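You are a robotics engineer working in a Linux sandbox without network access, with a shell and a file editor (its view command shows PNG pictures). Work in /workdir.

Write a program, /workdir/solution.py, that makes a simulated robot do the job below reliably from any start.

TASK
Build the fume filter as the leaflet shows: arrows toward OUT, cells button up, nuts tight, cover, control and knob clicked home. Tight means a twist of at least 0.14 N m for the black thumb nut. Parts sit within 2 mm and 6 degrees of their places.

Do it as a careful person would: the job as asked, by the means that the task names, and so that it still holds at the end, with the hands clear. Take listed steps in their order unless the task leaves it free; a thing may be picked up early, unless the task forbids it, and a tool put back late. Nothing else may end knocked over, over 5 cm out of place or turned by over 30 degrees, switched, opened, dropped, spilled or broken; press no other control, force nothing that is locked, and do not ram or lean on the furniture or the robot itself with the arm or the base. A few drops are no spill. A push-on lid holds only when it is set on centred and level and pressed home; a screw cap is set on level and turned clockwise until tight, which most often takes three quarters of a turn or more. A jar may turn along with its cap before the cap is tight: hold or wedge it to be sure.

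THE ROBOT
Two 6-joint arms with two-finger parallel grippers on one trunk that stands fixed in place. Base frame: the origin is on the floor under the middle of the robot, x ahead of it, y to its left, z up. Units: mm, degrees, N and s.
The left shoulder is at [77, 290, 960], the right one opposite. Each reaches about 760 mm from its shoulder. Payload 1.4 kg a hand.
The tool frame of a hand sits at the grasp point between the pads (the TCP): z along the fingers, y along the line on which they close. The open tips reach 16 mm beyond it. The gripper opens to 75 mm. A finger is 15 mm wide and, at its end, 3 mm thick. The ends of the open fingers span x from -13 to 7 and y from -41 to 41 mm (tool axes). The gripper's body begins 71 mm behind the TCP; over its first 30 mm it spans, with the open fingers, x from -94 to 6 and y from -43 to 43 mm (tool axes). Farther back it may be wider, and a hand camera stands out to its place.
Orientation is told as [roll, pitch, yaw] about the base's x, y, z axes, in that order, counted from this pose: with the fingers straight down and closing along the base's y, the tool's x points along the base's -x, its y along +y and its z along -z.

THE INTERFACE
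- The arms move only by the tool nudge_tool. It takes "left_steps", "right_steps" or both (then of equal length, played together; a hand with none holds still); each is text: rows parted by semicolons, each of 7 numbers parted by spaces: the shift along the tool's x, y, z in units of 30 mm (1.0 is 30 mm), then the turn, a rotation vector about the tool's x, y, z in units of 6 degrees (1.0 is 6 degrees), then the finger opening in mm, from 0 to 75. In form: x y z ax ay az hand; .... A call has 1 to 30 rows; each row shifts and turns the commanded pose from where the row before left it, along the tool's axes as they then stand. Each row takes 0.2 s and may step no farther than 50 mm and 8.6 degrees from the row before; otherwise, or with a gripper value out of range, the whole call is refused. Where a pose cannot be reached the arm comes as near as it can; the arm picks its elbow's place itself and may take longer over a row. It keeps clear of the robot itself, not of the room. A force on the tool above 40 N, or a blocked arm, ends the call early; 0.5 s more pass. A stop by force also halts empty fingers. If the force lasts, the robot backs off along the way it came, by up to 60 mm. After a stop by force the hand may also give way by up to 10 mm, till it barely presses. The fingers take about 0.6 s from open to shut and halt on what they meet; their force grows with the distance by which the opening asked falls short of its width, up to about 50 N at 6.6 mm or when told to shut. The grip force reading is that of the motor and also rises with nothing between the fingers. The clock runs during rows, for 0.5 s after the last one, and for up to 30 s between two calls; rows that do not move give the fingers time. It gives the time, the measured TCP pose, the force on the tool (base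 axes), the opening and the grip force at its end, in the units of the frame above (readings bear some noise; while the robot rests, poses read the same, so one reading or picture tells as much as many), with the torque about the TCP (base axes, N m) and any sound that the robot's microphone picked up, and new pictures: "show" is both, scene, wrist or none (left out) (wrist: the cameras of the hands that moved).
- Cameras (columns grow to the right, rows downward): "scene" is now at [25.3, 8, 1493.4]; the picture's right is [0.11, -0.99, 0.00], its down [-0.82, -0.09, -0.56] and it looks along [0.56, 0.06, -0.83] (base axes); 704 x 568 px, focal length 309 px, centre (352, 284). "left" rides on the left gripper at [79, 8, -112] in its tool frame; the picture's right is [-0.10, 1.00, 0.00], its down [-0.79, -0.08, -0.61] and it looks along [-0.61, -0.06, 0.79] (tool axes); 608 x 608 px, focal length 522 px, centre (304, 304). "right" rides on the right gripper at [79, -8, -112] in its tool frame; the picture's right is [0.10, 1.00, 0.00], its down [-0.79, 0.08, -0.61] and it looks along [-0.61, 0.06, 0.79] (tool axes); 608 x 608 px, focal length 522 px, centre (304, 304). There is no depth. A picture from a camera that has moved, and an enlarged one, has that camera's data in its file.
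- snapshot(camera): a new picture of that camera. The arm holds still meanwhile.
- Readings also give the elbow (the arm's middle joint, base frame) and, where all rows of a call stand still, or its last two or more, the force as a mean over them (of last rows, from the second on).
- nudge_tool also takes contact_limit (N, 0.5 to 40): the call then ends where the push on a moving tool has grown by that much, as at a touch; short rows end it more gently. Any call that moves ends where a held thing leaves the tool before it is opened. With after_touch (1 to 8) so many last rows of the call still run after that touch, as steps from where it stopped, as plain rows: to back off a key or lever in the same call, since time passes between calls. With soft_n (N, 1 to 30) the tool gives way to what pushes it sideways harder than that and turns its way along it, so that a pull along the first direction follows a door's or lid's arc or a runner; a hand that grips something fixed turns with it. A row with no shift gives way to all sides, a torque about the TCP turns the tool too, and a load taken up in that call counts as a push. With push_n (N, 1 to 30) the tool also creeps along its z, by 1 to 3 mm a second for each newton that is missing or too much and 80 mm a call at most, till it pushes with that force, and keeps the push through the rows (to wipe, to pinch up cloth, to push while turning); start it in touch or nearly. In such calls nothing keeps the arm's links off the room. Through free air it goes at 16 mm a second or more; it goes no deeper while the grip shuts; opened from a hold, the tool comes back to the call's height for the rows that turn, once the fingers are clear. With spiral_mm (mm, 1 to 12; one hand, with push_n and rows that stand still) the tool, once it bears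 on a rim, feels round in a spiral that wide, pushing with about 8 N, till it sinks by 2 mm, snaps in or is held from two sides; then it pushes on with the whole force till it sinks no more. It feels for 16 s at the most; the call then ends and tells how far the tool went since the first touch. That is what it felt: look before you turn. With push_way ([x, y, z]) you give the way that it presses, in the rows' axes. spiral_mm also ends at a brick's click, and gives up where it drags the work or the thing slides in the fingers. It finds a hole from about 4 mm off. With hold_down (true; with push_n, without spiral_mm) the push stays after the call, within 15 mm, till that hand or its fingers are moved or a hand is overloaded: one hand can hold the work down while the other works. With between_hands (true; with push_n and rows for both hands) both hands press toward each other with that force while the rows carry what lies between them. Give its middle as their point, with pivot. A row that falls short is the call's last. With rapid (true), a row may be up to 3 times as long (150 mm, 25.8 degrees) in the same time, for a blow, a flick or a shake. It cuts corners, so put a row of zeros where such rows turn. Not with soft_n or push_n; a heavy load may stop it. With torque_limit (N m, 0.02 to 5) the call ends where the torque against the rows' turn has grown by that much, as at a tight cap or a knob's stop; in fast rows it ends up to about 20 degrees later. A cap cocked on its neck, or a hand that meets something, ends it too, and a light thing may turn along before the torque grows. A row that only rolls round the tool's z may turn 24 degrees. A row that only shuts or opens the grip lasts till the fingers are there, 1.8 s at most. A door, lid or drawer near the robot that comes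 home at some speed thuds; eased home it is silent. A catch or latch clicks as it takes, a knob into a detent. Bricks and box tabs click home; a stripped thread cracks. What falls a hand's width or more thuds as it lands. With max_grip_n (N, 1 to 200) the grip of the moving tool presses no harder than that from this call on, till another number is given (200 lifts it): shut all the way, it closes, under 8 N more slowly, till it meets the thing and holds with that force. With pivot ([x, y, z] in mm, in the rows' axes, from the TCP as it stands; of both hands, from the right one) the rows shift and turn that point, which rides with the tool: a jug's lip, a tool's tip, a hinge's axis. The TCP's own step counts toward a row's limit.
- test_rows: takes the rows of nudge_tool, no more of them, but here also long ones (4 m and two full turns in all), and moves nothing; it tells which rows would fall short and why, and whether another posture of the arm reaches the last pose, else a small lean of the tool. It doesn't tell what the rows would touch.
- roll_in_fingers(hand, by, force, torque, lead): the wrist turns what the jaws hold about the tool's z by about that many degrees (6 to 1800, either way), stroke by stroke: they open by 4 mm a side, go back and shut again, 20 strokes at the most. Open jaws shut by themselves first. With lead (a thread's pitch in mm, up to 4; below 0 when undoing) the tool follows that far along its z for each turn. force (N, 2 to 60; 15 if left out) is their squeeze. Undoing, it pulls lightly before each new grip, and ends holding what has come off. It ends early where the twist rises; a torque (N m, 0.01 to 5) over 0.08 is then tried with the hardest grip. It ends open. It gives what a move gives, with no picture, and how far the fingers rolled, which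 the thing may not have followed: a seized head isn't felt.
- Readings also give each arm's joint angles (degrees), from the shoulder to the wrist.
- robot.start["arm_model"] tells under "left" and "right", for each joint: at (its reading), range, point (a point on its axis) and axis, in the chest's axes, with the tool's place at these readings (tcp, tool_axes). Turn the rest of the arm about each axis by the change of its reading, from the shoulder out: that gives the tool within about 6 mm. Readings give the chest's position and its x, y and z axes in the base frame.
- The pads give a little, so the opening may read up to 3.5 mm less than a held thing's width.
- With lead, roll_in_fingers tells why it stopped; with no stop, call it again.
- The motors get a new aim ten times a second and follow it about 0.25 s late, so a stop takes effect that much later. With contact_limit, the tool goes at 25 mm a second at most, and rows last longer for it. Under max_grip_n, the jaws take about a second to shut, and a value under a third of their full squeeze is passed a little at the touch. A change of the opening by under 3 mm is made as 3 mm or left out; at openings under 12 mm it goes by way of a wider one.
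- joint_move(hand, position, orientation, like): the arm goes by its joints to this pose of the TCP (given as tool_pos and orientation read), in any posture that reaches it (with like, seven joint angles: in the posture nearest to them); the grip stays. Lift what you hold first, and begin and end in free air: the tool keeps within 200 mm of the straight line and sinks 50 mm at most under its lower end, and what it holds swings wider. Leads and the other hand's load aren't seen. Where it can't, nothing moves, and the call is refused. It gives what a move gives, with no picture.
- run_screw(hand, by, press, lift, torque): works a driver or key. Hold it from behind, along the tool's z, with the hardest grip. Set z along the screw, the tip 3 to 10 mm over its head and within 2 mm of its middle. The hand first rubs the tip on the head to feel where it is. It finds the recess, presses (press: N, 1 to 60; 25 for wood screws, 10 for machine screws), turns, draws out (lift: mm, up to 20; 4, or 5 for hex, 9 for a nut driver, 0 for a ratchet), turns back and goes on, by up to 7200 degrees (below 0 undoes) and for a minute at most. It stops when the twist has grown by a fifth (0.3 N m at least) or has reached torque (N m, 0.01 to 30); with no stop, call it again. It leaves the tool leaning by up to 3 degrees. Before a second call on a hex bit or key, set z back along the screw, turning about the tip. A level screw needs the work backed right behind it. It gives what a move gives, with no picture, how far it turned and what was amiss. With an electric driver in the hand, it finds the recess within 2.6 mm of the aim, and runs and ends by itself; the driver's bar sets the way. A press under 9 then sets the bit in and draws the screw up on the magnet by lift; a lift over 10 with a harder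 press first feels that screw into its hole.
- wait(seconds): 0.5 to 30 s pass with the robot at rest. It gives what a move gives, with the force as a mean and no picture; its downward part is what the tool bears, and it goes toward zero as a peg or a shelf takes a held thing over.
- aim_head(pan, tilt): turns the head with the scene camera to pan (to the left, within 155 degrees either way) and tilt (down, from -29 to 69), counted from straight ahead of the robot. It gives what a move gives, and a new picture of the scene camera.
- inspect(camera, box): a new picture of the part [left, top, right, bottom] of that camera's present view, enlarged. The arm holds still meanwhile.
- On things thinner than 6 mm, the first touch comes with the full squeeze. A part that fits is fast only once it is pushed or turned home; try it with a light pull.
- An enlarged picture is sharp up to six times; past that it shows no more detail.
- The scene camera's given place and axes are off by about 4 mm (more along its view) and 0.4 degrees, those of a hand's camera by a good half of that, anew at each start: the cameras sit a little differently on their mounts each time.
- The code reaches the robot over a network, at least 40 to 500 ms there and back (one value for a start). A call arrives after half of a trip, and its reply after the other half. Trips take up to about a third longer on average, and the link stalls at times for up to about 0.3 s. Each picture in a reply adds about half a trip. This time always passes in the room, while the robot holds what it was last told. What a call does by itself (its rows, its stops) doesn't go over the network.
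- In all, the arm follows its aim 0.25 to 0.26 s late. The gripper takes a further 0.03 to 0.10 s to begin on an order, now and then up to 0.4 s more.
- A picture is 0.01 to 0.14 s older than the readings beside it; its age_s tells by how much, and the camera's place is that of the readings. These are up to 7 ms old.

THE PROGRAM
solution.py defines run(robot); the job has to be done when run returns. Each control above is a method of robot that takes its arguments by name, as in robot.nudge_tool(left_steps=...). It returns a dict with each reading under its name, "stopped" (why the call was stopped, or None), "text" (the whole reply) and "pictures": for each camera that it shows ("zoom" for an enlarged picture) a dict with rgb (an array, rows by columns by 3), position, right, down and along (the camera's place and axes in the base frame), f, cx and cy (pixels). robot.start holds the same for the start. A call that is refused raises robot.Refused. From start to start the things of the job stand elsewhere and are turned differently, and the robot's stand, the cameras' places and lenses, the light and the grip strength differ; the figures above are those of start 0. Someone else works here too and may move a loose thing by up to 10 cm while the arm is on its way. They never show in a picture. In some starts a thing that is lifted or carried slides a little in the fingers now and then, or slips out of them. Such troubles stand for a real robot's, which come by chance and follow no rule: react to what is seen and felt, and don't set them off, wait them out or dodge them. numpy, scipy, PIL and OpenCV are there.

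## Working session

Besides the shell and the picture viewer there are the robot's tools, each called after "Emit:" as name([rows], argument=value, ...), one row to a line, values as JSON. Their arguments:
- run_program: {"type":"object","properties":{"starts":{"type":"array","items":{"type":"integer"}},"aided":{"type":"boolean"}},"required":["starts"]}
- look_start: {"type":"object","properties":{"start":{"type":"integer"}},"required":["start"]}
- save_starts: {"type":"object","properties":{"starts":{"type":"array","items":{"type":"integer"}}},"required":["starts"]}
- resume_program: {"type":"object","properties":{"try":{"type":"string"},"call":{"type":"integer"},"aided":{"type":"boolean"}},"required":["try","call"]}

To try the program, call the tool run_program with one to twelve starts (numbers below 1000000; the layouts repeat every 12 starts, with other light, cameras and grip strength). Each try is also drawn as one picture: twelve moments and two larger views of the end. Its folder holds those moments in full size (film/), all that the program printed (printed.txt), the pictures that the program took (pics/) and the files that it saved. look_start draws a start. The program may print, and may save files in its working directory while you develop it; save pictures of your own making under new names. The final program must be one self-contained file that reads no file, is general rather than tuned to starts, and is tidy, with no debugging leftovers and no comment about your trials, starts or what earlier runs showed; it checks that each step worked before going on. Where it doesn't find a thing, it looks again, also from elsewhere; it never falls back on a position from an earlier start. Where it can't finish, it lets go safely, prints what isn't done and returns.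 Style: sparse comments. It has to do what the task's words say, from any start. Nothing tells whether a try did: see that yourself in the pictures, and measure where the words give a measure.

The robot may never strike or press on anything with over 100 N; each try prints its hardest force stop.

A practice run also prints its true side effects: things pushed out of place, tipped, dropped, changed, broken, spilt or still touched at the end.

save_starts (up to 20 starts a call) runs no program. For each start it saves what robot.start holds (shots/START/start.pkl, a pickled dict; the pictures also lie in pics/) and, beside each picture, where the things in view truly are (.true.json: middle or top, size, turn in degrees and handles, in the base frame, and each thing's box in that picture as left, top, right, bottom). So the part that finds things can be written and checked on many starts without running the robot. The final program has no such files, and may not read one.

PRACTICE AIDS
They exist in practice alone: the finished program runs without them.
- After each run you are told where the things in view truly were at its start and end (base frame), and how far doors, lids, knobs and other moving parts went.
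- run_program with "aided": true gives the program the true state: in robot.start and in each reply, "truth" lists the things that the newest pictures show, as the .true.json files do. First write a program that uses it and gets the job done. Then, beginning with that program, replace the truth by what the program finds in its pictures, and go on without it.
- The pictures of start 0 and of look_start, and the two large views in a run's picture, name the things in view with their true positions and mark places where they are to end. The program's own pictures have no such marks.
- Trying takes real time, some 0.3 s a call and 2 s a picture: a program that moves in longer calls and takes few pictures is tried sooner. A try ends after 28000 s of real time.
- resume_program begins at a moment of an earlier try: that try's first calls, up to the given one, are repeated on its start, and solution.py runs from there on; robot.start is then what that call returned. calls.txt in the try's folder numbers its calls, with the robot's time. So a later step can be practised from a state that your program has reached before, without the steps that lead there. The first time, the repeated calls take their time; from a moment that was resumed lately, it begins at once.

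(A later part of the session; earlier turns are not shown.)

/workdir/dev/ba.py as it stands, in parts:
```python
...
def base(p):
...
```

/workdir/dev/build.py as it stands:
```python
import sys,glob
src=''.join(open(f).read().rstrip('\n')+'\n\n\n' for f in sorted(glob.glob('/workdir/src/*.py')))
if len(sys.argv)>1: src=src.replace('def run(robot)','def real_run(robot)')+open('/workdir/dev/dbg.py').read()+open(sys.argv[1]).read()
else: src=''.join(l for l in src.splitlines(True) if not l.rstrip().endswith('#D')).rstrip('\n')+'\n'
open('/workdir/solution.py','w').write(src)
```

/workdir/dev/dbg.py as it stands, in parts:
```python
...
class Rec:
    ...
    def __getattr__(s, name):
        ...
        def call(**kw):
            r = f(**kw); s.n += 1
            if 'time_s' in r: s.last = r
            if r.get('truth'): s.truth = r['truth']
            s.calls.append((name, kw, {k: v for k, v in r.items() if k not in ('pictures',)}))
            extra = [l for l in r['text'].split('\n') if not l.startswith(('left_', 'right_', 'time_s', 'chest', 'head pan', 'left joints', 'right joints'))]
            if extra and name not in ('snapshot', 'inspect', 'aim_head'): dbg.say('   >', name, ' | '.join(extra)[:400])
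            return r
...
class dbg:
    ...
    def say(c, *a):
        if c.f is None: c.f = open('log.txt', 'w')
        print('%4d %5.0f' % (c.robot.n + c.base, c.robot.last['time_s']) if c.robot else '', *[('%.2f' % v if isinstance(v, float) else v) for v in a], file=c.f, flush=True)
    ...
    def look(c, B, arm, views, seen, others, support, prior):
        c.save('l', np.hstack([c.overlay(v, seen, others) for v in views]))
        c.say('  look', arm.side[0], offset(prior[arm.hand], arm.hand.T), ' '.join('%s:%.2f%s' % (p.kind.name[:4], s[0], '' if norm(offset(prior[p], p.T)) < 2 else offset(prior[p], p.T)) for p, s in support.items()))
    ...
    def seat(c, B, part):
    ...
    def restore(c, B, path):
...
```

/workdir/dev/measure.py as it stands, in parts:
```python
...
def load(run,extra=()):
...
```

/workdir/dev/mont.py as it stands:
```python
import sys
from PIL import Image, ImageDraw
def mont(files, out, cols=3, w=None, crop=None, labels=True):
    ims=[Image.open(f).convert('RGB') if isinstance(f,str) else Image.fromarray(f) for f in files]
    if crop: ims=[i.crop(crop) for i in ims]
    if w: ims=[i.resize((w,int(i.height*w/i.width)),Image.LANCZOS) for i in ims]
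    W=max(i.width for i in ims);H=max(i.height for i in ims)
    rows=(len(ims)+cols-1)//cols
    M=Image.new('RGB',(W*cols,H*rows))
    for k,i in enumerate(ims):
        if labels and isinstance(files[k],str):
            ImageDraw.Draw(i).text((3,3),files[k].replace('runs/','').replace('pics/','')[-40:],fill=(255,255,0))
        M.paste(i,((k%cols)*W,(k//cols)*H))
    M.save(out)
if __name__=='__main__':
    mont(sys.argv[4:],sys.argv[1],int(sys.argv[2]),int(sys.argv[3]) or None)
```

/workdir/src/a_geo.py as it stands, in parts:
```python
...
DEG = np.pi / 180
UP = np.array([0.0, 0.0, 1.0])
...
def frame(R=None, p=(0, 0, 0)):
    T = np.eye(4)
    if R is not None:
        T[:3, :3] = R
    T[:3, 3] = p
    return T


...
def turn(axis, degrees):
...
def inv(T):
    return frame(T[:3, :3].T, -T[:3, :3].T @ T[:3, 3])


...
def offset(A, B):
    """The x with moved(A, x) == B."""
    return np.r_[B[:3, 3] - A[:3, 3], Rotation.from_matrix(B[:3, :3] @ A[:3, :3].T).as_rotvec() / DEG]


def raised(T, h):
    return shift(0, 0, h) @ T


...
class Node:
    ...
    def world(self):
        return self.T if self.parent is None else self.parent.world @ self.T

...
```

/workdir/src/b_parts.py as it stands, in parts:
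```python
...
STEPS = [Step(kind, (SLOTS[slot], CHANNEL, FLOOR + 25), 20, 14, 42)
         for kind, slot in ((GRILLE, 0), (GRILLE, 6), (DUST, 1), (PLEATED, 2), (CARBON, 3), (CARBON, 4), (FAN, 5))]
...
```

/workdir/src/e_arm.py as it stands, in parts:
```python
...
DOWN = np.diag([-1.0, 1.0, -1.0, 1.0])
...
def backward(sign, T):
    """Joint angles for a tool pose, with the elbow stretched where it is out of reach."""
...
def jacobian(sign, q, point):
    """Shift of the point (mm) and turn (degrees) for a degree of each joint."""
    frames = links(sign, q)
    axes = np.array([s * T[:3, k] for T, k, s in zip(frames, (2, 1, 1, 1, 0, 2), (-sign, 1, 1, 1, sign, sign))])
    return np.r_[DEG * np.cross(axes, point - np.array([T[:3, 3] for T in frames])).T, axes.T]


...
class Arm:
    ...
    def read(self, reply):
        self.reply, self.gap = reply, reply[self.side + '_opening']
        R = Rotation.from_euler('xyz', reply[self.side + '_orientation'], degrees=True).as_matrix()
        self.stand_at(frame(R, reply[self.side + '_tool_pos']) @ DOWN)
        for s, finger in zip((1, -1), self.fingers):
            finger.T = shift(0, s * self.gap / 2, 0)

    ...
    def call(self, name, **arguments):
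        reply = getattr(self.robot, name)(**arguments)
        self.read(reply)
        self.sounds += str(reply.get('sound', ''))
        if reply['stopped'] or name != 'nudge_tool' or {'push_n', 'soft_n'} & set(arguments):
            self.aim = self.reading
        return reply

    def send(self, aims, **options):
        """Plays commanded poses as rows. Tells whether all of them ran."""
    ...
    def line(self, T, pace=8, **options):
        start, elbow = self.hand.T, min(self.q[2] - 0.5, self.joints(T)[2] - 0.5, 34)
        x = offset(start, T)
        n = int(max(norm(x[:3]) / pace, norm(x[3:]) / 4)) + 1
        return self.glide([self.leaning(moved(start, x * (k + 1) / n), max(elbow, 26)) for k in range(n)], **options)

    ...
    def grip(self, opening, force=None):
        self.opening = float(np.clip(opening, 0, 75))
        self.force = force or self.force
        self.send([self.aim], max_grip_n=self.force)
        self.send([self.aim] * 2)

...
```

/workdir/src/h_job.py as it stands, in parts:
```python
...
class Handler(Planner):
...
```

```bash
cd /workdir && grep -v "stops so far: 1, the hardest at 40 N$" runs/021_start0/log.txt | awk '$1>=160' | cut -c1-230 | head -50; python - <<'EOF'
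import pickle
C=pickle.load(open('/workdir/runs/021_start0/calls.pkl','rb'))
for i in (19,20,21,22,23,24,25):
    n,kw,r=C[i]; print(i+55,n,{k:(v if not isinstance(v,str) else v[:60]) for k,v in kw.items()}); print('    ',r.get('time_s'),r.get('left_tool_pos'),r.get('left_orientation'),r.get('left_wrist_force'),r.get('left_opening'),r.get('left_gripper_force'))
print(C[20][2]['text'])
EOF
```

```text
 160   349   look r [-0.6  0.2 -1.9 -0.2  0.2  0.1] base:0.66 cell:0.90[-0.7  0.3  0.1  0.4  0.1  2.1] plea:0.92 dust:0.87[ 2.6 -0.8  0.   0.  -0.  -0.4] carb:0.91[ 2.1 -1.8 -0.  -0.  -0.  -0.1] gril:0.94
 160   349 SEAT cell cover [-42. -47.  33.] [-0.7  0.3  0.1  0.4  0.1  2.1] true [-42.4 -46.7  34. ] yaw 182.00 tilt 0 [762.0, 786.0] real 195
 160   349 MARK 
 160   349 fetch speed control [ 439.9 -337.2  744.8] right 3.05 0.00
 163   354   look r [-1.6 -0.8  3.1  0.2  0.6 -0. ] hood:0.73 knob:0.89 damp:0.88 spee:0.77 thum:0.90 thum:0.82
 166   362   settle [ -9.1  -5.3 -21.2] 3.71 [-0.3  3.1  1.  -2.2  1.2 -0.5] [ -6.  31. 118.  13.  85.  -9.]
 169   370   settle [ -4.3  -1.3 -13.5] 1.36 [-0.   1.9  0.7 -1.7  0.4 -0.1] [ -6.  30. 118.  13.  85.  -9.]
 172   377   settle [ -2.7  -1.4 -10.4] 1.03 [-0.1  1.6  0.4 -1.2  0.3 -0.2] [ -6.  30. 117.  14.  85.  -9.]
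 173   379  take speed control [-4.7 -0.5 -7.1 -0.1  1.5 -0.1]
 175   382  gap 23.20 24.00 29.30
 178   388   look r [ 0.6 -0.4  0.5  0.4 -0.1 -0. ] base:0.11[-1.5 -2.1  0.  -0.  -0.  -0.2] cell:0.00 plea:0.86 dust:0.89 carb:0.91 spee:0.76[-1.1  0.3 -2.   0.3  2.2 -0. ] gril:0.70[ 0.8  1.9 -0.   0.  -0.   1. ]
 181   395   settle [-9.9 -5.5 -4.2] 14.15 [ 0.1  0.2  0.4  1.6 -0.5  0.3] [ 39.  31. 116.  13.  85.  -3.]
 184   404   settle [-3.7 -2.9 -3.8] 5.84 [0.1 0.4 0.1 0.4 0.2 0.1] [ 39.  32. 116.  12.  86.  -3.]
 187   412   settle [-2.8 -1.1 -3.7] 3.77 [ 0.1  0.4  0.4 -0.4 -0.1 -0. ] [ 39.  32. 116.  11.  86.  -3.]
 190   420   settle [-1.7 -1.5 -3.4] 2.81 [-0.   0.4  0.4 -0.4 -0.1  0. ] [ 39.  32. 116.  11.  86.  -3.]
 193   429   settle [ 0.  -0.8 -3.6] 0.97 [-0.1  0.6  0.1 -0.6  0.   0. ] [ 39.  32. 116.  11.  86.  -3.]
 194   429   look r [ 1.  -0.  -0.6 -0.1  0.1 -0.1] base:0.09[-2.1 -0.   0.  -0.  -0.   1. ] cell:0.18 plea:0.98 dust:0.90 carb:0.80 spee:0.54[ 0.6 -0.  -0.1  0.  -2.7 -0.2] gril:0.83[-0.5  0.2 -0.   0.  -0.  -2.6]
 195   429   look r [ 0.2  0.1 -0.1  0.  -0.   0.1] spee:0.65
 195   429  lined [ 2.9 -0.3 -4.3  2.4 -2.6 -0.9] [ 3.5  0.4 -4.3] in hand [-3.   0.3 10.6]
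 198   438   settle [ 1.   1.1 -4.1] 1.86 [-0.1  0.5  0.6 -1.6 -0.4 -0. ] [ 39.  33. 112.  16.  86.  -4.]
 201   447   settle [ 1.3  0.3 -4. ] 1.67 [-0.1  0.6  0.1 -1.  -0.   0. ] [ 40.  34. 111.  16.  86.  -4.]
 204   455   settle [ 0.1  0.9 -4.3] 1.17 [-0.1  0.7  0.2 -1.  -0.5 -0.2] [ 40.  34. 112.  16.  85.  -4.]
 205   455   look r [-0.3 -1.  -1.5  0.   0.  -0.1] base:0.07[ 5.1  7.6  0.  -0.   0.   1.2] cell:0.04 dust:0.35[-4.8  2.8  0.  -0.   0.  -1.5] spee:0.68[-1.2  0.1  0.4  0.1  3.2 -0. ]
 206   455   look r [-0.   0.  -0.1  0.  -0.  -0. ] spee:0.78
 206   455  lined [-4.1 -5.9 -5.4 -2.6  2.8 -1.4] [-4.8 -6.5 -5.4] in hand [-3.8  0.3 10.3]
 209   464   settle [-1.4 -1.6 -5. ] 2.67 [ 0.   0.7  0.3 -0.5  0.1  0.1] [ 40.  32. 114.  11.  85.  -5.]
 212   472   settle [-2.  -0.9 -4.9] 2.75 [ 0.1  0.8 -0.1 -0.1 -0.1  0.1] [ 40.  33. 114.  12.  85.  -5.]
 215   481   settle [-1.6 -1.1 -5.1] 2.47 [-0.1  0.7  0.3 -0.6 -0.3 -0. ] [ 39.  32. 114.  11.  85.  -5.]
 218   489   settle [-2.  -1.1 -5.1] 2.86 [ 0.   0.6  0.5 -0.9 -0.1  0.1] [ 40.  32. 115.  11.  85.  -5.]
 221   497   settle [-1.9 -0.5 -5.3] 2.48 [ 0.   0.6  0.5 -1.  -0.2  0.1] [ 40.  32. 115.  11.  85.  -5.]
 222   497   look r [-0.8  1.  -0.5  0.2  0.2  0.4] base:0.12[ 4.7 -4.1  0.   0.  -0.  -2.9] cell:0.01 plea:0.70[ 3.2 -2.9 -0.  -0.  -0.   0.1] dust:0.89[ 2.6 -5.1 -0.  -0.  -0.   1.5] carb:0.98[ 6.2 -5.7  0.  -0.  -0.   1.8] spee
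 223   497   look r [ 0.1  0.1  0.1 -0.   0.   0.1] spee:0.81
 223   497  lined [-6.9  1.  -5.2 -1.3  1.7  3.6] [-7.4  0.7 -5.2] in hand [-3.6  0.2  9.7]
 226   506   settle [-3.  -1.4 -4.3] 4.16 [-0.   0.3  0.8 -0.9 -0.2  0.1] [ 39.  31. 117.   8.  86.  -2.]
 229   514   settle [-3.2 -0.1 -4.7] 3.99 [ 0.1  0.6  0.3 -0.5 -0.4  0. ] [ 39.  32. 116.   8.  86.  -2.]
 232   523   settle [-4.  -0.7 -4.4] 5.08 [ 0.2  0.3  0.9 -0.9 -0.2  0.2] [ 39.  31. 117.   7.  86.  -2.]
 235   531   settle [-4.2 -1.5 -1.3] 5.55 [ 0.3 -0.2  0.5  0.1  0.1  0.2] [ 39.  31. 117.   9.  86.  -2.]
 238   539   settle [-3.2 -0.9 -1.3] 4.16 [0.2 0.  0.2 0.3 0.1 0.2] [ 39.  31. 116.   9.  86.  -2.]
 239   539   look r [ 0.2  0.3  0.5 -0.  -0.3  0. ] base:0.12 cell:0.08 plea:0.72[-2.6 -4.5 -0.   0.   0.  -1.9] dust:0.83 carb:0.63[ 0.2  0.3  0.   0.   0.  -2.1] spee:0.69[ 1.8 -0.1  2.9 -0.1  1.3 -0.1] gril:0.67
 240   539   look r [ 0.  0.  0. -0.  0. -0.] spee:0.77
 240   539  lined [-3.1 -1.1 -4.5 -1.1  1.2  1.2] [-3.4 -1.4 -4.5] in hand [-1.9  0.2 12.7]
 242   544 MARK lined
 243   557   PUSH 25 4 [  7.2   7.6 -60.5   1.9  -2.1  -0. ] [-0.2, 0.2, 1.9] ['stopped', 'text', 'time_s', 'chest position', 'chest axes', 'head pan, tilt', 'stops so far', 'truth', 'pictures']
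 243   557  down [ 6.4  7.  28.4  1.6 -2.2 -0.4] [ 39.  28. 117.   7.  87.  -0.]
 244   557   look r [-0.3 -0.3 -0.2 -0.1 -0.  -0.1] base:0.09 cell:0.17 plea:0.48 dust:0.88 carb:0.34 carb:0.76[ 1.2  4.2  0.  -0.   0.   5.2] spee:0.82 gril:0.72[-2.4 -0.4 -0.  -0.  -0.   9.4]
 245   557   look r [-0.1 -0.1  0.1 -0.   0.  -0. ] spee:0.89
 245   557  seen [ 6.1  6.8 28.5  1.4 -2.  -0.5] [-1.9  0.2 12.7]
 250   564   look r [-1.8 -1.7 -0.7  0.4 -0.1  0.2] base:0.13[ 6.   4.4  0.  -0.  -0.  -0.9] cell:0.25 plea:0.40 dust:0.91 carb:0.27[ 1.3 -0.6  0.   0.   0.  -2. ] carb:0.94 spee:0.06 gril:0.61[ 2.7  6.4  0.  -0.   0.  -1.3]
 250   564 Traceback (most recent call last):
  File "solution.py", line 1413, in run
74 inspect {'camera': 'left', 'box': [145.1198117510936, 69.58054794970309, 456.28791485616534, 380.7486510547748]}
     None None None None None None
75 nudge_tool {'left_steps': '0 0 0 0 0 0 0.0; 0 0 0 0 0 0 0.0; 0 0 0 0 0 0 0.0', 'push_n': 10, 'push_way': [0.0002731680505083859, 0.004244141691595826, 0.9999909562793643], 'spiral_mm': 4}
     160.0 [413.0, 1.8, 782.4] [-3.4, -0.8, 17.9] [-3.3, 3.8, 8.6] 16.9 22.2
76 snapshot {'camera': 'left'}
     None None None None None None
77 inspect {'camera': 'left', 'box': [132.38945964463426, 83.14148250012161, 468.0041092965995, 418.7561321520868]}
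     None None None None None None
78 nudge_tool {'left_steps': '0.00000 0.00000 0.00000 0.00000 0.00000 0.00000 24.05400', 'max_grip_n': 25}
     161.4 [413.8, 2.0, 779.3] [-3.3, -0.7, 17.9] [-0.6, -0.6, 1.5] 26.8 0.0
79 nudge_tool {'left_steps': '0.00000 0.00000 0.00000 0.00000 0.00000 0.00000 24.05400; 0.'}
     162.5 [413.8, 2.1, 779.5] [-3.3, -0.7, 17.9] [1.5, -1.0, 1.5] 23.8 0.0
80 nudge_tool {'left_steps': '-0.11401 -0.20531 -0.49036 0.21028 -0.12784 0.02608 24.05400'}
     165.1 [412.6, 3.6, 854.1] [-3.0, -0.4, 17.9] [2.8, -0.5, -1.7] 23.8 0.0
time_s: 160.0
left_tool_pos: [413.0, 1.8, 782.4]
left_orientation: [-3.4, -0.8, 17.9]
left_wrist_force: [-3.3, 3.8, 8.6]
left_mean force: [-0.36, 1.32, 8.91]
left_ft_torque: [0.09, 0.01, -0.01]
left_opening: 16.9
left_gripper_force: 22.2
left_joint angles: [35.3, 55.2, 0.0, 68.9, 52.7, 88.6, 53.2]
left_elbow: [253.0, 162.9, 1111.1]
right_tool_pos: [242.7, -336.0, 968.3]
right_orientation: [1.9, -0.7, -11.4]
right_wrist_force: [1.8, -0.3, -0.5]
right_mean force: [1.01, -0.24, 0.1]
right_ft_torque: [0.04, -0.05, 0.02]
right_opening: 42.1
right_gripper_force: 0.1
right_joint angles: [-12.6, -9.7, 0.0, 116.0, 73.1, 88.0, -1.2]
right_elbow: [36.2, -295.0, 1220.0]
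left joints allow a turn about the tool's z of: [180.0, -60.0]
the left tool went since the first touch: [-0.4, 0.0, 0.2]
chest position: [0.0, 0.2, 960.0]
chest axes: [[1.0, 0.0, 0.0001], [0.0, 1.0, 0.0], [-0.0001, 0.0, 1.0]]
head pan, tilt: [-0.1, 54.0]
```

View /workdir/runs/021_start0/film.png

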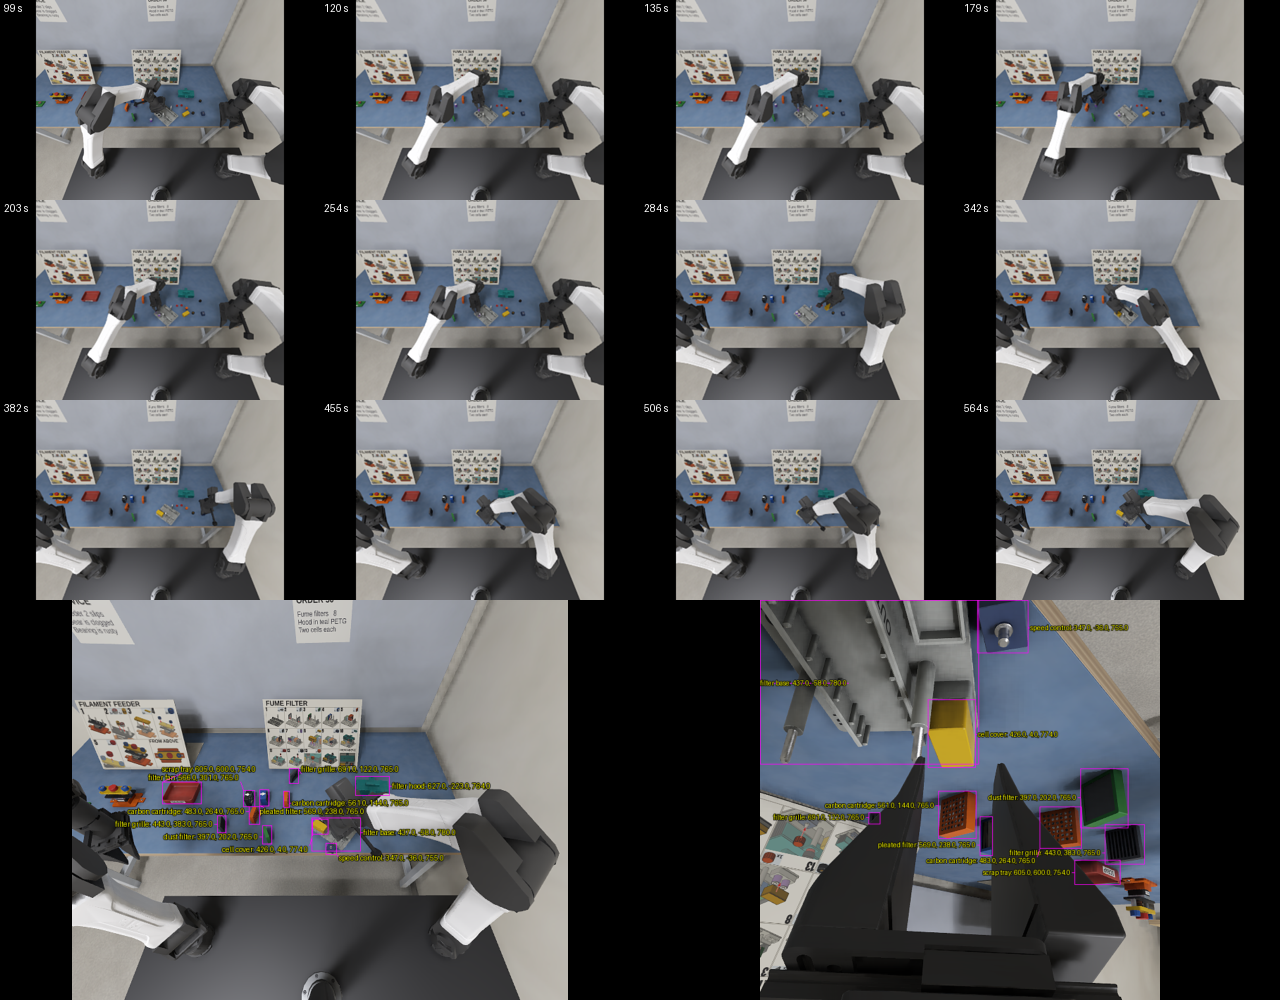

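```bash
cd /workdir && python - <<'EOF'
import pickle
C=pickle.load(open('/workdir/runs/021_start0/calls.pkl','rb'))
for s,rg in (('right',(150,153,156,157,158,159)),('left',(112,115,118,119,120,121))):
  for i in rg:
    n,kw,r=C[i-55]; print(i,n,{k:(v if not isinstance(v,str) else v[:50]) for k,v in kw.items() if k!='push_way'}); print('    ',r.get('time_s'),r.get(s+'_tool_pos'),r.get(s+'_orientation'),r.get(s+'_wrist_force'),r.get(s+'_mean force'),r.get(s+'_opening'),r.get(s+'_gripper_force'))
EOF
sed -i "s/'chest', 'head pan', 'left joints'/'chest', 'head pan', 'stops so far', 'left joints'/" dev/dbg.py
cat > dev/x3.py <<'EOF'
def push(B, arm, n, spiral=0, rows=3, **kw):
    way = (arm.hand.T[:3, :3].T @ -UP).tolist()
    if spiral: kw['spiral_mm'] = spiral
    a = arm.hand.T
    r = arm.call('nudge_tool', **{arm.side + '_steps': '; '.join([f'0 0 0 0 0 0 {arm.opening}'] * rows)}, push_n=n, push_way=way, **kw)
    dbg.say('  PUSH', n, spiral, offset(a, arm.hand.T), r[arm.side + '_wrist_force'], r.get(arm.side + '_mean force'), [k for k in r if not k.startswith(('left', 'right', 'chest', 'head', 'truth', 'pic', 'text', 'time'))])
    return r
def go(robot):
    B=Handler(robot); dbg.restore(B, '/workdir/runs/021_start0/m_0152.pkl')
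    arm = B.arms[1]; part = arm.load; st = STEPS[9]; seat = st.seat @ turn(2, 180)
    def rep(): dbg.say(' seen', offset(B.base.world @ seat, part.world), arm.q)
    rep()
    arm.line(raised(B.base.world @ seat, 1) @ inv(part.T)); rep()
    r = robot.test_rows(right_steps='0 0 0 0 0 0 0'); dbg.say(r['text'], list(r))
    for n in (5, 10, 15, 20, 25, 30):
        push(B, arm, n, rows=10); rep()
        r = robot.wait(seconds=0.5); arm.read(r); dbg.say('   after', r['right_wrist_force'], r.get('right_mean force')); rep()
    r = robot.test_rows(right_steps='0 0 0 0 0 0 0; 0 0 30 0 0 0 0'); dbg.say(r['text'], list(r))
    B.look(arm, part, part.world[:3, 3]); rep()
    part.seat = seat; dbg.seat(B, part)
    for k in range(8):
        r = arm.call('nudge_tool', right_steps='0 0 -0.15 0 0 0 0; 0 0 0 0 0 0 0; 0 0 0 0 0 0 0'); dbg.say('  up', r['right_tool_pos'], r.get('right_mean force'))
EOF
python dev/build.py dev/x3.py
```

```text
150 nudge_tool {'right_steps': '-0.00242 0.18681 -0.08092 0.09986 0.10568 0.07905 '}
     322.5 [419.5, 19.4, 816.1] [3.0, -10.8, 43.6] [0.1, 0.8, 1.8] [-0.15, 0.26, 1.91] 26.6 26.7
153 nudge_tool {'right_steps': '0 0 0 0 0 0 0.0; 0 0 0 0 0 0 0.0; 0 0 0 0 0 0 0.0', 'push_n': 25, 'spiral_mm': 4}
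     342.1 [418.5, 20.9, 792.7] [3.2, -11.5, 44.2] [1.5, 1.1, 9.9] [-0.75, -0.82, 8.98] 26.6 27.1
156 nudge_tool {'right_steps': '0.00000 0.00000 0.00000 0.00000 0.00000 0.00000 33', 'max_grip_n': 30}
     343.7 [415.4, 18.0, 775.8] [3.2, -10.5, 44.7] [0.4, 0.8, 0.8] [0.54, 0.27, 3.55] 32.5 0.0
157 nudge_tool {'right_steps': '0.00000 0.00000 0.00000 0.00000 0.00000 0.00000 33'}
     344.7 [415.3, 17.8, 775.5] [3.2, -10.5, 44.7] [0.2, 0.4, 1.9] [1.05, 0.84, 1.39] 32.5 0.1
158 nudge_tool {'right_steps': '0.00254 -0.04563 0.11344 0.03416 -0.04709 -0.05482'}
     347.3 [409.7, 10.8, 829.7] [3.3, -8.0, 44.5] [0.5, -0.5, -1.6] [0.45, 0.21, -2.44] 32.5 0.1
159 nudge_tool {'right_steps': '0.48745 -0.12624 1.09191 -0.11444 0.41730 0.02514 '}
     348.8 [399.0, -0.6, 830.5] [3.4, -8.3, 44.4] [4.9, 5.3, -1.5] [4.83, 5.14, -0.82] 32.5 0.0
112 nudge_tool {'left_steps': '-0.04312 -0.07695 -0.63383 0.15010 -0.43391 -0.011'}
     234.7 [433.6, 22.5, 799.3] [-1.8, -0.2, 18.0] [0.6, -0.5, 1.7] [-0.7, 0.14, 1.55] 16.9 22.4
115 nudge_tool {'left_steps': '0 0 0 0 0 0 0.0; 0 0 0 0 0 0 0.0; 0 0 0 0 0 0 0.0', 'push_n': 10, 'spiral_mm': 4}
     254.3 [432.6, 19.9, 778.5] [-2.6, 0.7, 17.5] [-3.5, 3.4, 9.4] [-0.58, 1.6, 8.86] 16.9 22.6
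118 nudge_tool {'left_steps': '0.00000 0.00000 0.00000 0.00000 0.00000 0.00000 24', 'max_grip_n': 25}
     255.9 [432.9, 19.9, 776.5] [-2.6, 0.5, 17.4] [-4.1, 4.6, 9.1] [-4.39, 4.68, 8.86] 24.1 1.4
119 nudge_tool {'left_steps': '0.00000 0.00000 0.00000 0.00000 0.00000 0.00000 24'}
     257.0 [432.9, 19.9, 776.5] [-2.5, 0.5, 17.4] [-4.3, 4.4, 8.8] [-4.49, 4.38, 8.97] 24.1 1.3
120 nudge_tool {'left_steps': '-0.11929 -0.21832 -0.46079 0.18430 -0.18990 0.0523'}
     259.6 [427.5, 19.8, 826.2] [-1.3, 1.4, 17.2] [1.1, -0.5, -1.9] [0.69, 0.49, -2.43] 23.8 0.1
121 nudge_tool {'left_steps': '0.10899 0.08567 1.01380 -0.13784 0.25497 0.05823 2'}
     261.0 [427.7, 21.3, 825.7] [-1.2, 1.5, 17.3] [-0.7, 0.6, -1.9] [-0.41, 0.08, -1.8] 23.8 0.1
```

Emit:
resume_program(try="021_start0", call=152, aided=true)

```text
start 0: the program ran to its end; ended at 376 s after 29 calls; force stops 0; side effects: fume base on the floor; fume cell on the floor; fume cell on the floor; fume cover is still touched; picture: runs/022_start0/film.png
truly, at the start (base frame, mm): filter base middle [560.0, -7.0, 780.0], turned -68.0 degrees; filter grille middle [443.0, 383.0, 765.0], turned -81.0 degrees; dust filter middle [397.0, 202.0, 765.0], turned -67.0 degrees; pleated filter middle [569.0, 238.0, 765.0], turned -84.0 degrees; carbon cartridge middle [483.0, 264.0, 765.0], turned -98.0 degrees; carbon cartridge middle [561.0, 144.0, 765.0], turned -89.0 degrees; filter fan middle [566.0, 301.0, 765.0], turned -94.0 degrees; filter grille middle [691.0, 122.0, 765.0], turned -123.0 degrees; filter hood middle [627.0, -223.0, 764.0], turned -95.0 degrees; damper ring middle [512.0, -137.0, 744.0], turned -92.0 degrees; battery cell middle [508.0, 199.0, 758.0], turned -125.0 degrees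; damper ring middle [515.0, -175.0, 744.0], turned -91.0 degrees; battery cell middle [376.0, 69.0, 758.0], turned -62.0 degrees; black thumb nut middle [442.0, -256.0, 747.0], turned -81.0 degrees; black thumb nut middle [557.0, -337.0, 747.0], turned -113.0 degrees; cell cover middle [431.0, -197.0, 752.0], turned -59.0 degrees
truly, at the end (base frame, mm): filter base middle [781.0, -252.0, 48.0], turned 159.0 degrees; filter grille middle [443.0, 383.0, 765.0], turned -81.0 degrees; dust filter middle [397.0, 202.0, 765.0], turned -67.0 degrees; pleated filter middle [569.0, 238.0, 765.0], turned -84.0 degrees; carbon cartridge middle [483.0, 264.0, 765.0], turned -98.0 degrees; carbon cartridge middle [561.0, 144.0, 765.0], turned -89.0 degrees; filter fan middle [566.0, 301.0, 765.0], turned -94.0 degrees; filter grille middle [691.0, 122.0, 765.0], turned -123.0 degrees; filter hood middle [627.0, -223.0, 764.0], turned -95.0 degrees; damper ring middle [512.0, -137.0, 744.0], turned -92.0 degrees; damper ring middle [515.0, -175.0, 744.0], turned -91.0 degrees; black thumb nut middle [557.0, -337.0, 747.0], turned -113.0 degrees; cell cover middle [372.0, 81.0, 754.0], turned -74.0 degrees; speed control middle [434.0, -330.0, 755.0], turned -176.0 degrees; speed knob middle [485.0, -211.0, 747.0], turned -81.0 degrees
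```

```bash
cd /workdir && cut -c1-400 $(ls -d runs/* | tail -1)/log.txt
```

```text
 152   322  seen [   0.8    0.7   22.7    0.1    0.5 -179.9] [40.6 54.1 62.3 53.  86.5 -2.9]
 154   331    > nudge_tool right hand out of reach, approached as far as the arm can: row 7 (row 7: joint 6 at its end (1 is at the shoulder); short by 1.0 mm and 4.0 degrees)
 156   342    > nudge_tool right hand out of reach, approached as far as the arm can: row 19 (row 19: joint 6 at its end (1 is at the shoulder); short by 2.0 mm and 5.0 degrees) | heard: thud, thud, thud, thud
 157   343    > nudge_tool right hand out of reach, approached as far as the arm can: row 1 (row 1: joint 6 at its end (1 is at the shoulder); short by 4.0 mm and 5.0 degrees)
 157   343  seen [-54.6  52.6  22.7  16.5   5.4  59.9] [ 42.2  55.   62.9  67.   80.  117. ]
 158   343    > test_rows every row is in reach
 158   343 every row is in reach ['stopped', 'text', 'every row is in reach', 'truth', 'pictures']
 159   345   PUSH 5 0 [  2.4   2.2 -24.4   0.4  -0.4  -0.2] [-0.3, -0.4, 1.5] [-1.49, -0.82, 1.43] ['stopped']
 159   345  seen [-52.   54.9  -1.7  16.7   4.7  59.8] [ 42.2  57.2  64.5  62.6  80.  117.1]
 160   346    after [-0.6, 0.5, 2.0] [-0.59, 0.0, 1.86]
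 160   346  seen [-51.7  55.1  -1.8  16.7   4.6  59.9] [ 42.2  57.2  64.5  62.5  80.  117.1]
 161   349   PUSH 10 0 [ -0.    0.2 -14.4   0.1   0.2  -0.2] [-1.0, -1.8, 9.9] [-0.16, -0.23, 5.34] ['stopped']
 161   349  seen [-51.8  55.4 -16.2  16.9   4.8  59.7] [ 42.2  58.7  65.2  60.5  79.8 117.3]
 162   350    after [-0.9, -1.0, 8.9] [-0.69, -1.17, 9.37]
 162   350  seen [-51.7  55.4 -16.1  17.    4.8  59.6] [ 42.2  58.8  65.1  60.6  79.7 117.2]
 163   353   PUSH 15 0 [-1.6  3.6 -5.   1.3  1.  -0.3] [-3.1, -2.4, 12.4] [-1.5, -1.79, 12.21] ['stopped']
 163   353  seen [-53.7  59.5 -21.   18.7   5.   59.3] [ 42.1  59.6  65.2  59.5  78.  117.3]
 164   354    after [-2.1, -1.8, 12.0] [-2.54, -1.97, 13.21]
 164   354  seen [-54.   60.4 -22.1  19.1   5.   59.3] [ 42.   59.7  65.2  59.2  77.6 117.2]
 165   357   PUSH 20 0 [-1.3  1.7 -1.8  0.8  0.9 -0. ] [-5.9, -8.1, 21.3] [-4.09, -4.46, 17.51] ['stopped']
 165   357  seen [-55.5  62.4 -23.9  20.4   5.5  59.2] [ 41.9  60.3  64.9  59.2  76.4 117. ]
 166   358    after [-5.3, -6.6, 20.6] [-5.76, -7.31, 20.09]
 166   358  seen [-55.5  62.5 -23.9  20.5   5.4  59.2] [ 41.9  60.3  65.   59.1  76.3 116.9]
 167   360   PUSH 25 0 [ 0.   1.1 -1.   0.7  1.  -0.1] [-5.7, -7.7, 24.6] [-5.89, -7.69, 23.2] ['stopped']
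 167   360  seen [-55.8  63.8 -24.8  21.6   6.   59. ] [ 41.6  61.   64.2  59.5  75.2 116.6]
 168   362    after [-5.1, -8.1, 25.2] [-5.76, -8.21, 24.69]
 168   362  seen [-55.8  63.9 -24.8  21.7   5.9  59. ] [ 41.5  61.   64.2  59.4  75.1 116.6]
 169   364   PUSH 30 0 [ 0.4  0.4 -1.   0.8  1.2 -0.1] [-5.9, -9.7, 30.6] [-5.78, -9.12, 27.76] ['stopped']
 169   364  seen [-55.8  64.6 -25.6  23.1   6.6  58.7] [ 41.1  61.8  63.3  60.   73.7 116.1]
 170   365    after [-5.8, -9.4, 29.6] [-5.3, -9.46, 29.59]
 170   365  seen [-55.8  64.7 -25.6  23.2   6.5  58.7] [ 41.1  61.8  63.4  59.9  73.6 116. ]
 171   365    > test_rows right hand would fall short: row 2 (row 2: joint 6 at its end (1 is at the shoulder); short by 841.0 mm and 1.0 degrees; no clear posture reaches the last pose from here)
 171   365 right hand would fall short: row 2 (row 2: joint 6 at its end (1 is at the shoulder); short by 841.0 mm and 1.0 degrees; no clear posture reaches the last pose from here) ['stopped', 'text', 'right hand would fall short', 'truth', 'pictures']
 172   365   look r [-1.3 -0.2  0.1 -0.   0.1 -0. ] base:0.07 cell:0.88[ -0.6   0.2  -4.   -1.5 -12.   -0.4]
 173   365   look r [0. 0. 0. 0. 0. 0.] cell:0.92[-0.1  0.1  0.5 -0.6 -2.3 -0.1]
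 173   365  seen [-59.3  64.2 -22.5   8.5   8.2  62.5] [ 41.2  61.8  63.5  59.8  73.5 116.2]
 173   365 SEAT cell cover [-42. -47.  33.] [ 40.1  47.2 -18.5   0.2 175.6  -2.7] true [ 501.7 -163.    14. ] yaw -233.00 tilt 9 [740.0, 768.0] real 200
 174   367   up [371.6, 84.0, 769.6] [-2.92, -6.68, 27.62]
 175   368   up [371.7, 84.0, 769.8] [-3.38, -6.15, 26.07]
 176   370   up [371.8, 83.9, 770.1] [-3.88, -5.9, 24.36]
 177   371   up [371.9, 84.0, 770.3] [-2.25, -4.96, 23.46]
 178   372   up [372.1, 84.0, 770.6] [-2.82, -5.22, 21.81]
 179   373   up [372.4, 83.8, 770.9] [-1.63, -3.44, 20.56]
 180   374   up [372.5, 83.7, 771.1] [-2.57, -3.82, 18.86]
 181   376   up [372.8, 83.5, 771.4] [-3.24, -3.77, 17.02]
```

```bash
cd /workdir
sed -i "s/reply.get('sound', '')/reply.get('heard', '')/" src/e_arm.py
python - <<'EOF'
s=open('/workdir/dev/x3.py').read()
s=s[:s.index('def go')]+'''
def sync(arm):
    arm.call('joint_move', hand=arm.side, position=arm.reply[arm.side + '_tool_pos'], orientation=arm.reply[arm.side + '_orientation'])
def go(robot):
    B=Handler(robot); dbg.restore(B, '/workdir/runs/021_start0/m_0152.pkl')
    arm = B.arms[1]; part = arm.load; st = STEPS[9]; seat = st.seat
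    def rep(): dbg.say(' seen', offset(B.base.world @ seat, part.world), backward(arm.sign, arm.aim) - arm.q, arm.reply.get('right_mean force'), arm.reply['right_ft_torque'])
    rep()
    arm.line(raised(B.base.world @ seat, 0) @ inv(part.T)); rep()
    a0 = arm.aim
    for d in range(8, 100, 8):
        arm.send([raised(a0, -d)] * 4); rep()
        if arm.sounds: break
    B.look(arm, part, part.world[:3, 3]); rep()
    part.seat = seat; dbg.seat(B, part)
    sync(arm); rep()
    arm.send([arm.aim] * 3); rep()
    arm.grip(33); rep()
    B.look(arm, part, part.world[:3, 3]); rep(); dbg.seat(B, part)
'''
open('/workdir/dev/x3.py','w').write(s)
EOF
python dev/build.py dev/x3.py
```

```text
(no output)
```

Emit:
resume_program(try="021_start0", call=152, aided=true)

```text
start 0: the program ran to its end; ended at 346 s after 21 calls; force stops 0; side effects: none; picture: runs/023_start0/film.png
truly, at the start (base frame, mm): filter base middle [560.0, -7.0, 780.0], turned -68.0 degrees; filter grille middle [443.0, 383.0, 765.0], turned -81.0 degrees; dust filter middle [397.0, 202.0, 765.0], turned -67.0 degrees; pleated filter middle [569.0, 238.0, 765.0], turned -84.0 degrees; carbon cartridge middle [483.0, 264.0, 765.0], turned -98.0 degrees; carbon cartridge middle [561.0, 144.0, 765.0], turned -89.0 degrees; filter fan middle [566.0, 301.0, 765.0], turned -94.0 degrees; filter grille middle [691.0, 122.0, 765.0], turned -123.0 degrees; filter hood middle [627.0, -223.0, 764.0], turned -95.0 degrees; damper ring middle [512.0, -137.0, 744.0], turned -92.0 degrees; battery cell middle [508.0, 199.0, 758.0], turned -125.0 degrees; damper ring middle [515.0, -175.0, 744.0], turned -91.0 degrees; battery cell middle [376.0, 69.0, 758.0], turned -62.0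 degrees; black thumb nut middle [442.0, -256.0, 747.0], turned -81.0 degrees; black thumb nut middle [557.0, -337.0, 747.0], turned -113.0 degrees; cell cover middle [431.0, -197.0, 752.0], turned -59.0 degrees
truly, at the end (base frame, mm): filter base middle [428.0, -43.0, 780.0], turned -136.0 degrees; filter grille middle [443.0, 383.0, 765.0], turned -81.0 degrees; dust filter middle [397.0, 202.0, 765.0], turned -67.0 degrees; pleated filter middle [569.0, 238.0, 765.0], turned -84.0 degrees; carbon cartridge middle [483.0, 264.0, 765.0], turned -98.0 degrees; carbon cartridge middle [561.0, 144.0, 765.0], turned -89.0 degrees; filter fan middle [566.0, 301.0, 765.0], turned -94.0 degrees; filter grille middle [691.0, 122.0, 765.0], turned -123.0 degrees; filter hood middle [627.0, -223.0, 764.0], turned -95.0 degrees; battery cell middle [477.0, 61.0, 749.0], turned 43.0 degrees; battery cell middle [416.0, 10.0, 764.0], turned -21.0 degrees; black thumb nut middle [557.0, -337.0, 747.0], turned -113.0 degrees; cell cover middle [490.0, 74.0, 763.0], turned 44.0 degrees; leaflet middle [851.0, 35.0, 873.0], turned -91.0 degrees; scrap tray middle [605.0, 600.0, 754.0], turned -90.0 degrees
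```

```bash
cd /workdir && cut -c1-300 $(ls -d runs/* | tail -1)/log.txt
```

```text
 152   322  seen [ 0.8  0.7 22.7 -0.1  0.   0.1] [-0.4  1.2  1.  -0.7 -0.5 -0.4] None [-0.06, 0.06, -0.01]
 153   324  seen [ 2.  -2.  15.5 -0.3 -0.3 -0.3] [ 0.1  2.7  1.9 -3.1 -0.3  0.1] [3.03, 2.9, 11.01] [-0.12, 0.13, -0.04]
 154   325  seen [ 2.3 -2.  15.  -0.3 -0.3 -0.3] [ 0.1  3.3  2.5 -4.3 -0.3  0.1] [1.5, 1.53, 12.95] [-0.16, 0.13, -0.01]
 155   326  seen [ 3.  -1.5 14.2 -0.2 -0.5 -0.3] [ 0.2  4.   2.9 -5.2 -0.3  0.1] [0.91, 0.46, 15.11] [-0.18, 0.17, -0.03]
 156   328  seen [ 3.9 -0.3 13.6  0.1 -0.9 -0.3] [ 0.1  5.   2.8 -5.5 -0.3  0. ] [0.77, 0.24, 17.98] [-0.2, 0.12, 0.0]
 157   329  seen [ 4.2 -0.1 12.7  0.2 -1.  -0.3] [ 0.1  5.8  2.9 -6.4 -0.3  0. ] [-2.21, -2.34, 18.41] [-0.18, 0.12, 0.01]
 158   331  seen [ 5.5  0.7 11.8  0.4 -1.3 -0.3] [ 0.1  6.7  2.9 -6.9 -0.3  0.1] [-1.7, -1.97, 22.01] [-0.04, 0.25, 0.01]
 159   332  seen [ 6.   2.  10.7  0.6 -1.4 -0.3] [ 0.1  7.5  3.1 -7.7 -0.3  0. ] [-4.32, -3.79, 23.82] [-0.18, 0.05, -0.02]
 160   334  seen [ 7.1  3.4 10.3  0.8 -1.6 -0.3] [ 0.   8.3  3.4 -8.4 -0.3 -0. ] [-5.31, -4.75, 26.27] [0.05, -0.14, -0.02]
 161   335  seen [10.9  6.9  9.3  1.5 -2.3 -0.3] [ 0.1  9.   3.6 -8.4 -0.2 -0. ] [-6.74, -5.45, 28.39] [-0.24, -0.07, 0.03]
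 162   336  seen [ 45.2  39.2 -17.4   8.   -8.9  -0.2] [ 0.   5.9  3.9  3.8  0.3 -0.1] [-3.73, -2.86, 23.45] [0.09, -0.06, -0.01]
 163   338  seen [ 46.1  40.  -17.8   8.2  -9.1  -0.2] [ 0.   6.9  3.7  3.3  0.3 -0.1] [-1.01, -0.65, 18.0] [-0.05, 0.12, 0.01]
 164   339  seen [ 56.4  49.  -19.5  10.  -11.2  -0.3] [ 0.   7.2  3.9  5.6  0.3 -0.1] [-1.09, -1.0, 18.91] [-0.12, 0.1, 0.04]
 165   341  seen [ 65.6  57.8 -25.9  11.8 -13.   -0.2] [ 0.   6.8  4.3  8.1  0.5 -0.1] [-0.84, -0.68, 17.62] [-0.08, 0.28, -0.01]
 166   341   look r [ 3.   0.8  6.1  0.6 -0.9 -0.1] base:0.81 cell:0.45[ 0.9 -0.2  2.8 -0.5  7.5 -0.5] plea:0.61 carb:0.82[-0.7  1.6  0.  -0.  -0.   2. ] carb:0.80[ 0.9  0.7 -0.   0.  -0.   4.9] cell:0.11 cell:0.94 gril:0.63[ 0.1  3.4 -0.  -0.   0.   1.8]
 167   341   look r [ 0.2  0.2  0.  -0.   0.   0.1] cell:0.43
 167   341  seen [ 71.5  59.9 -24.4   7.4  -7.9   0.4] [ 0.   6.6  4.2  8.7  0.5 -0.2] [-0.84, -0.68, 17.62] [-0.08, 0.28, -0.01]
 167   341 SEAT cell cover [-42. -47.  33.] [ 41.6  46.6 -12.1 177.4   0.4 -28.1] true [-125.2  -41.8   24. ] yaw 180.00 tilt 22 [743.0, 785.0] real 23
 168   342  seen [ 74.2  62.7 -18.2   8.1  -8.6   0.3] [0. 0. 0. 0. 0. 0.] None [0.04, 0.03, 0.0]
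 169   343  seen [ 74.3  62.8 -17.9   8.1  -8.6   0.3] [-0.  -0.   0.1 -0.1 -0.  -0. ] [-2.3, -1.78, 0.83] [0.06, -0.03, 0.0]
 171   346  seen [ 72.3  61.3 -19.1   7.8  -8.2   0.3] [-0.   0.  -0.1 -0.5 -0.  -0. ] [-2.63, -2.18, 0.44] [0.04, -0.06, -0.02]
 172   346   look r [-1.8 -2.  -4.3 -0.4  0.4 -0. ] base:0.75[ 2.1  1.5  0.   0.  -0.   0.4] cell:0.41[-1.7 -0.4 -3.6 -0.1 -4.1  0. ] plea:0.71[-2.  -1.6 -0.   0.   0.  -0.9] carb:0.56[ 9.4 13.3  0.1  0.   0.   4.1] carb:0.60[ 3.7 10.5  0.  -0.  -0.   0. ] cell:0.09 gril:0.59[12.   5.6  0.   0.  -0.
 173   346   look r [-0.1  0.1 -0.1  0.   0.   0. ] cell:0.43
 173   346  seen [ 69.   57.3 -19.9  10.  -10.   -0.3] [-0.  -0.1  0.2 -0.6 -0.1 -0. ] [-2.63, -2.18, 0.44] [0.04, -0.06, -0.02]
 173   346 SEAT cell cover [-42. -47.  33.] [ 40.1  46.3 -15.9 177.9   0.9 -22.6] true [-125.9  -41.1   23. ] yaw 180.00 tilt 28 [740.0, 786.0] real 27
```

```bash
cd /workdir && cat dev/data.py | head -12; cat > /tmp/k.py <<'EOF'
exec(open('/workdir/dev/data.py').read())
import re
C=pickle.load(open('/workdir/runs/023_start0/calls.pkl','rb'))
L=[l for l in open('/workdir/runs/023_start0/log.txt') if ' seen ' in l]
np.set_printoptions(precision=2,suppress=True,linewidth=200)
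X=[];Y=[]
for (n,kw,r),l in zip(C[:13],L[1:]):
    dq=np.array(re.findall(r'\[([^\]]*)\]',l)[1].split(),float)
    R=Rotation.from_euler('xyz',r['right_orientation'],degrees=True).as_matrix(); T=frame(R,r['right_tool_pos'])@DOWN
    q=backward(-1,T); J=jacobian(-1,q,T[:3,3])
    tau=-(J[:3].T@np.array(r['right_mean force'])/DEG/1000+J[3:].T@np.array(r['right_ft_torque']))
    print(dq,tau); X.append(dq);Y.append(tau)
X=np.array(X);Y=np.array(Y)
for j in (1,2,3): print(j+1,np.polyfit(X[:,j]*DEG,Y[:,j],1))
EOF
python /tmp/k.py
```

```text
import sys,pickle,json,time,glob; sys.path.insert(0,'/workdir/dev')
from mont import mont
import kin
for f in sorted(glob.glob('/workdir/src/[a-g]_*.py')): exec(open(f).read())
np.set_printoptions(precision=2,suppress=True,linewidth=200)
KIND={'filter base':BASE,'filter grille':GRILLE,'dust filter':DUST,'pleated filter':PLEATED,'carbon cartridge':CARBON,'filter fan':FAN,'filter hood':HOOD,'damper ring':RING,'battery cell':CELL,'black thumb nut':NUT,'cell cover':COVER,'speed control':CONTROL,'speed knob':KNOB}
LAY=json.load(open('/workdir/dev/layouts.json'))
def true_parts(s): return [Part(KIND[t['name']],resting(KIND[t['name']],turn(2,t['yaw']),*t['centre'][:2],740)) for t in LAY[str(s%12)]]
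def surveys():
    for d in sorted(glob.glob('/workdir/runs/014_start*')):
        L=pickle.load(open(d+'/log.pkl','rb'))
        if len(L)<5: continue
[ 0.1  2.7  1.9 -3.1 -0.3  0.1] [-0.05  5.53  3.82  0.86  0.09 -0.07]
[ 0.1  3.3  2.5 -4.3 -0.3  0.1] [-0.07  6.09  3.64  0.34  0.08 -0.04]
[ 0.2  4.   2.9 -5.2 -0.3  0.1] [ 0.15  6.88  3.79  0.03  0.03 -0.05]
[ 0.1  5.   2.8 -5.5 -0.3  0. ] [ 0.16  8.21  4.48  0.04 -0.01 -0.01]
[ 0.1  5.8  2.9 -6.4 -0.3  0. ] [ 0.14  7.82  3.39 -0.9   0.01 -0.02]
[ 0.1  6.7  2.9 -6.9 -0.3  0.1] [ 0.17  9.61  4.5  -0.69  0.21 -0.06]
[ 0.1  7.5  3.1 -7.7 -0.3  0. ] [ 0.02 10.04  4.04 -1.37  0.04 -0.06]
[ 0.   8.3  3.4 -8.4 -0.3 -0. ] [ 0.05 11.3   4.56 -1.36  0.1  -0.06]
[ 0.1  9.   3.6 -8.4 -0.2 -0. ] [-0.21 11.94  4.49 -1.84  0.03 -0.01]
[ 0.   5.9  3.9  3.8  0.3 -0.1] [-0.17 11.37  5.43  0.22  0.26 -0.08]
[ 0.   6.9  3.7  3.3  0.3 -0.1] [-0.11  8.99  4.75  0.57  0.21 -0.06]
[ 0.   7.2  3.9  5.6  0.3 -0.1] [-0.02  9.62  5.11  0.74  0.14  0.  ]
[ 0.   6.8  4.3  8.1  0.5 -0.1] [-0.02  9.1   4.89  0.82  0.25 -0.12]
2 [54.96  3.12]
3 [41.    2.07]
4 [7.14 0.14]
```

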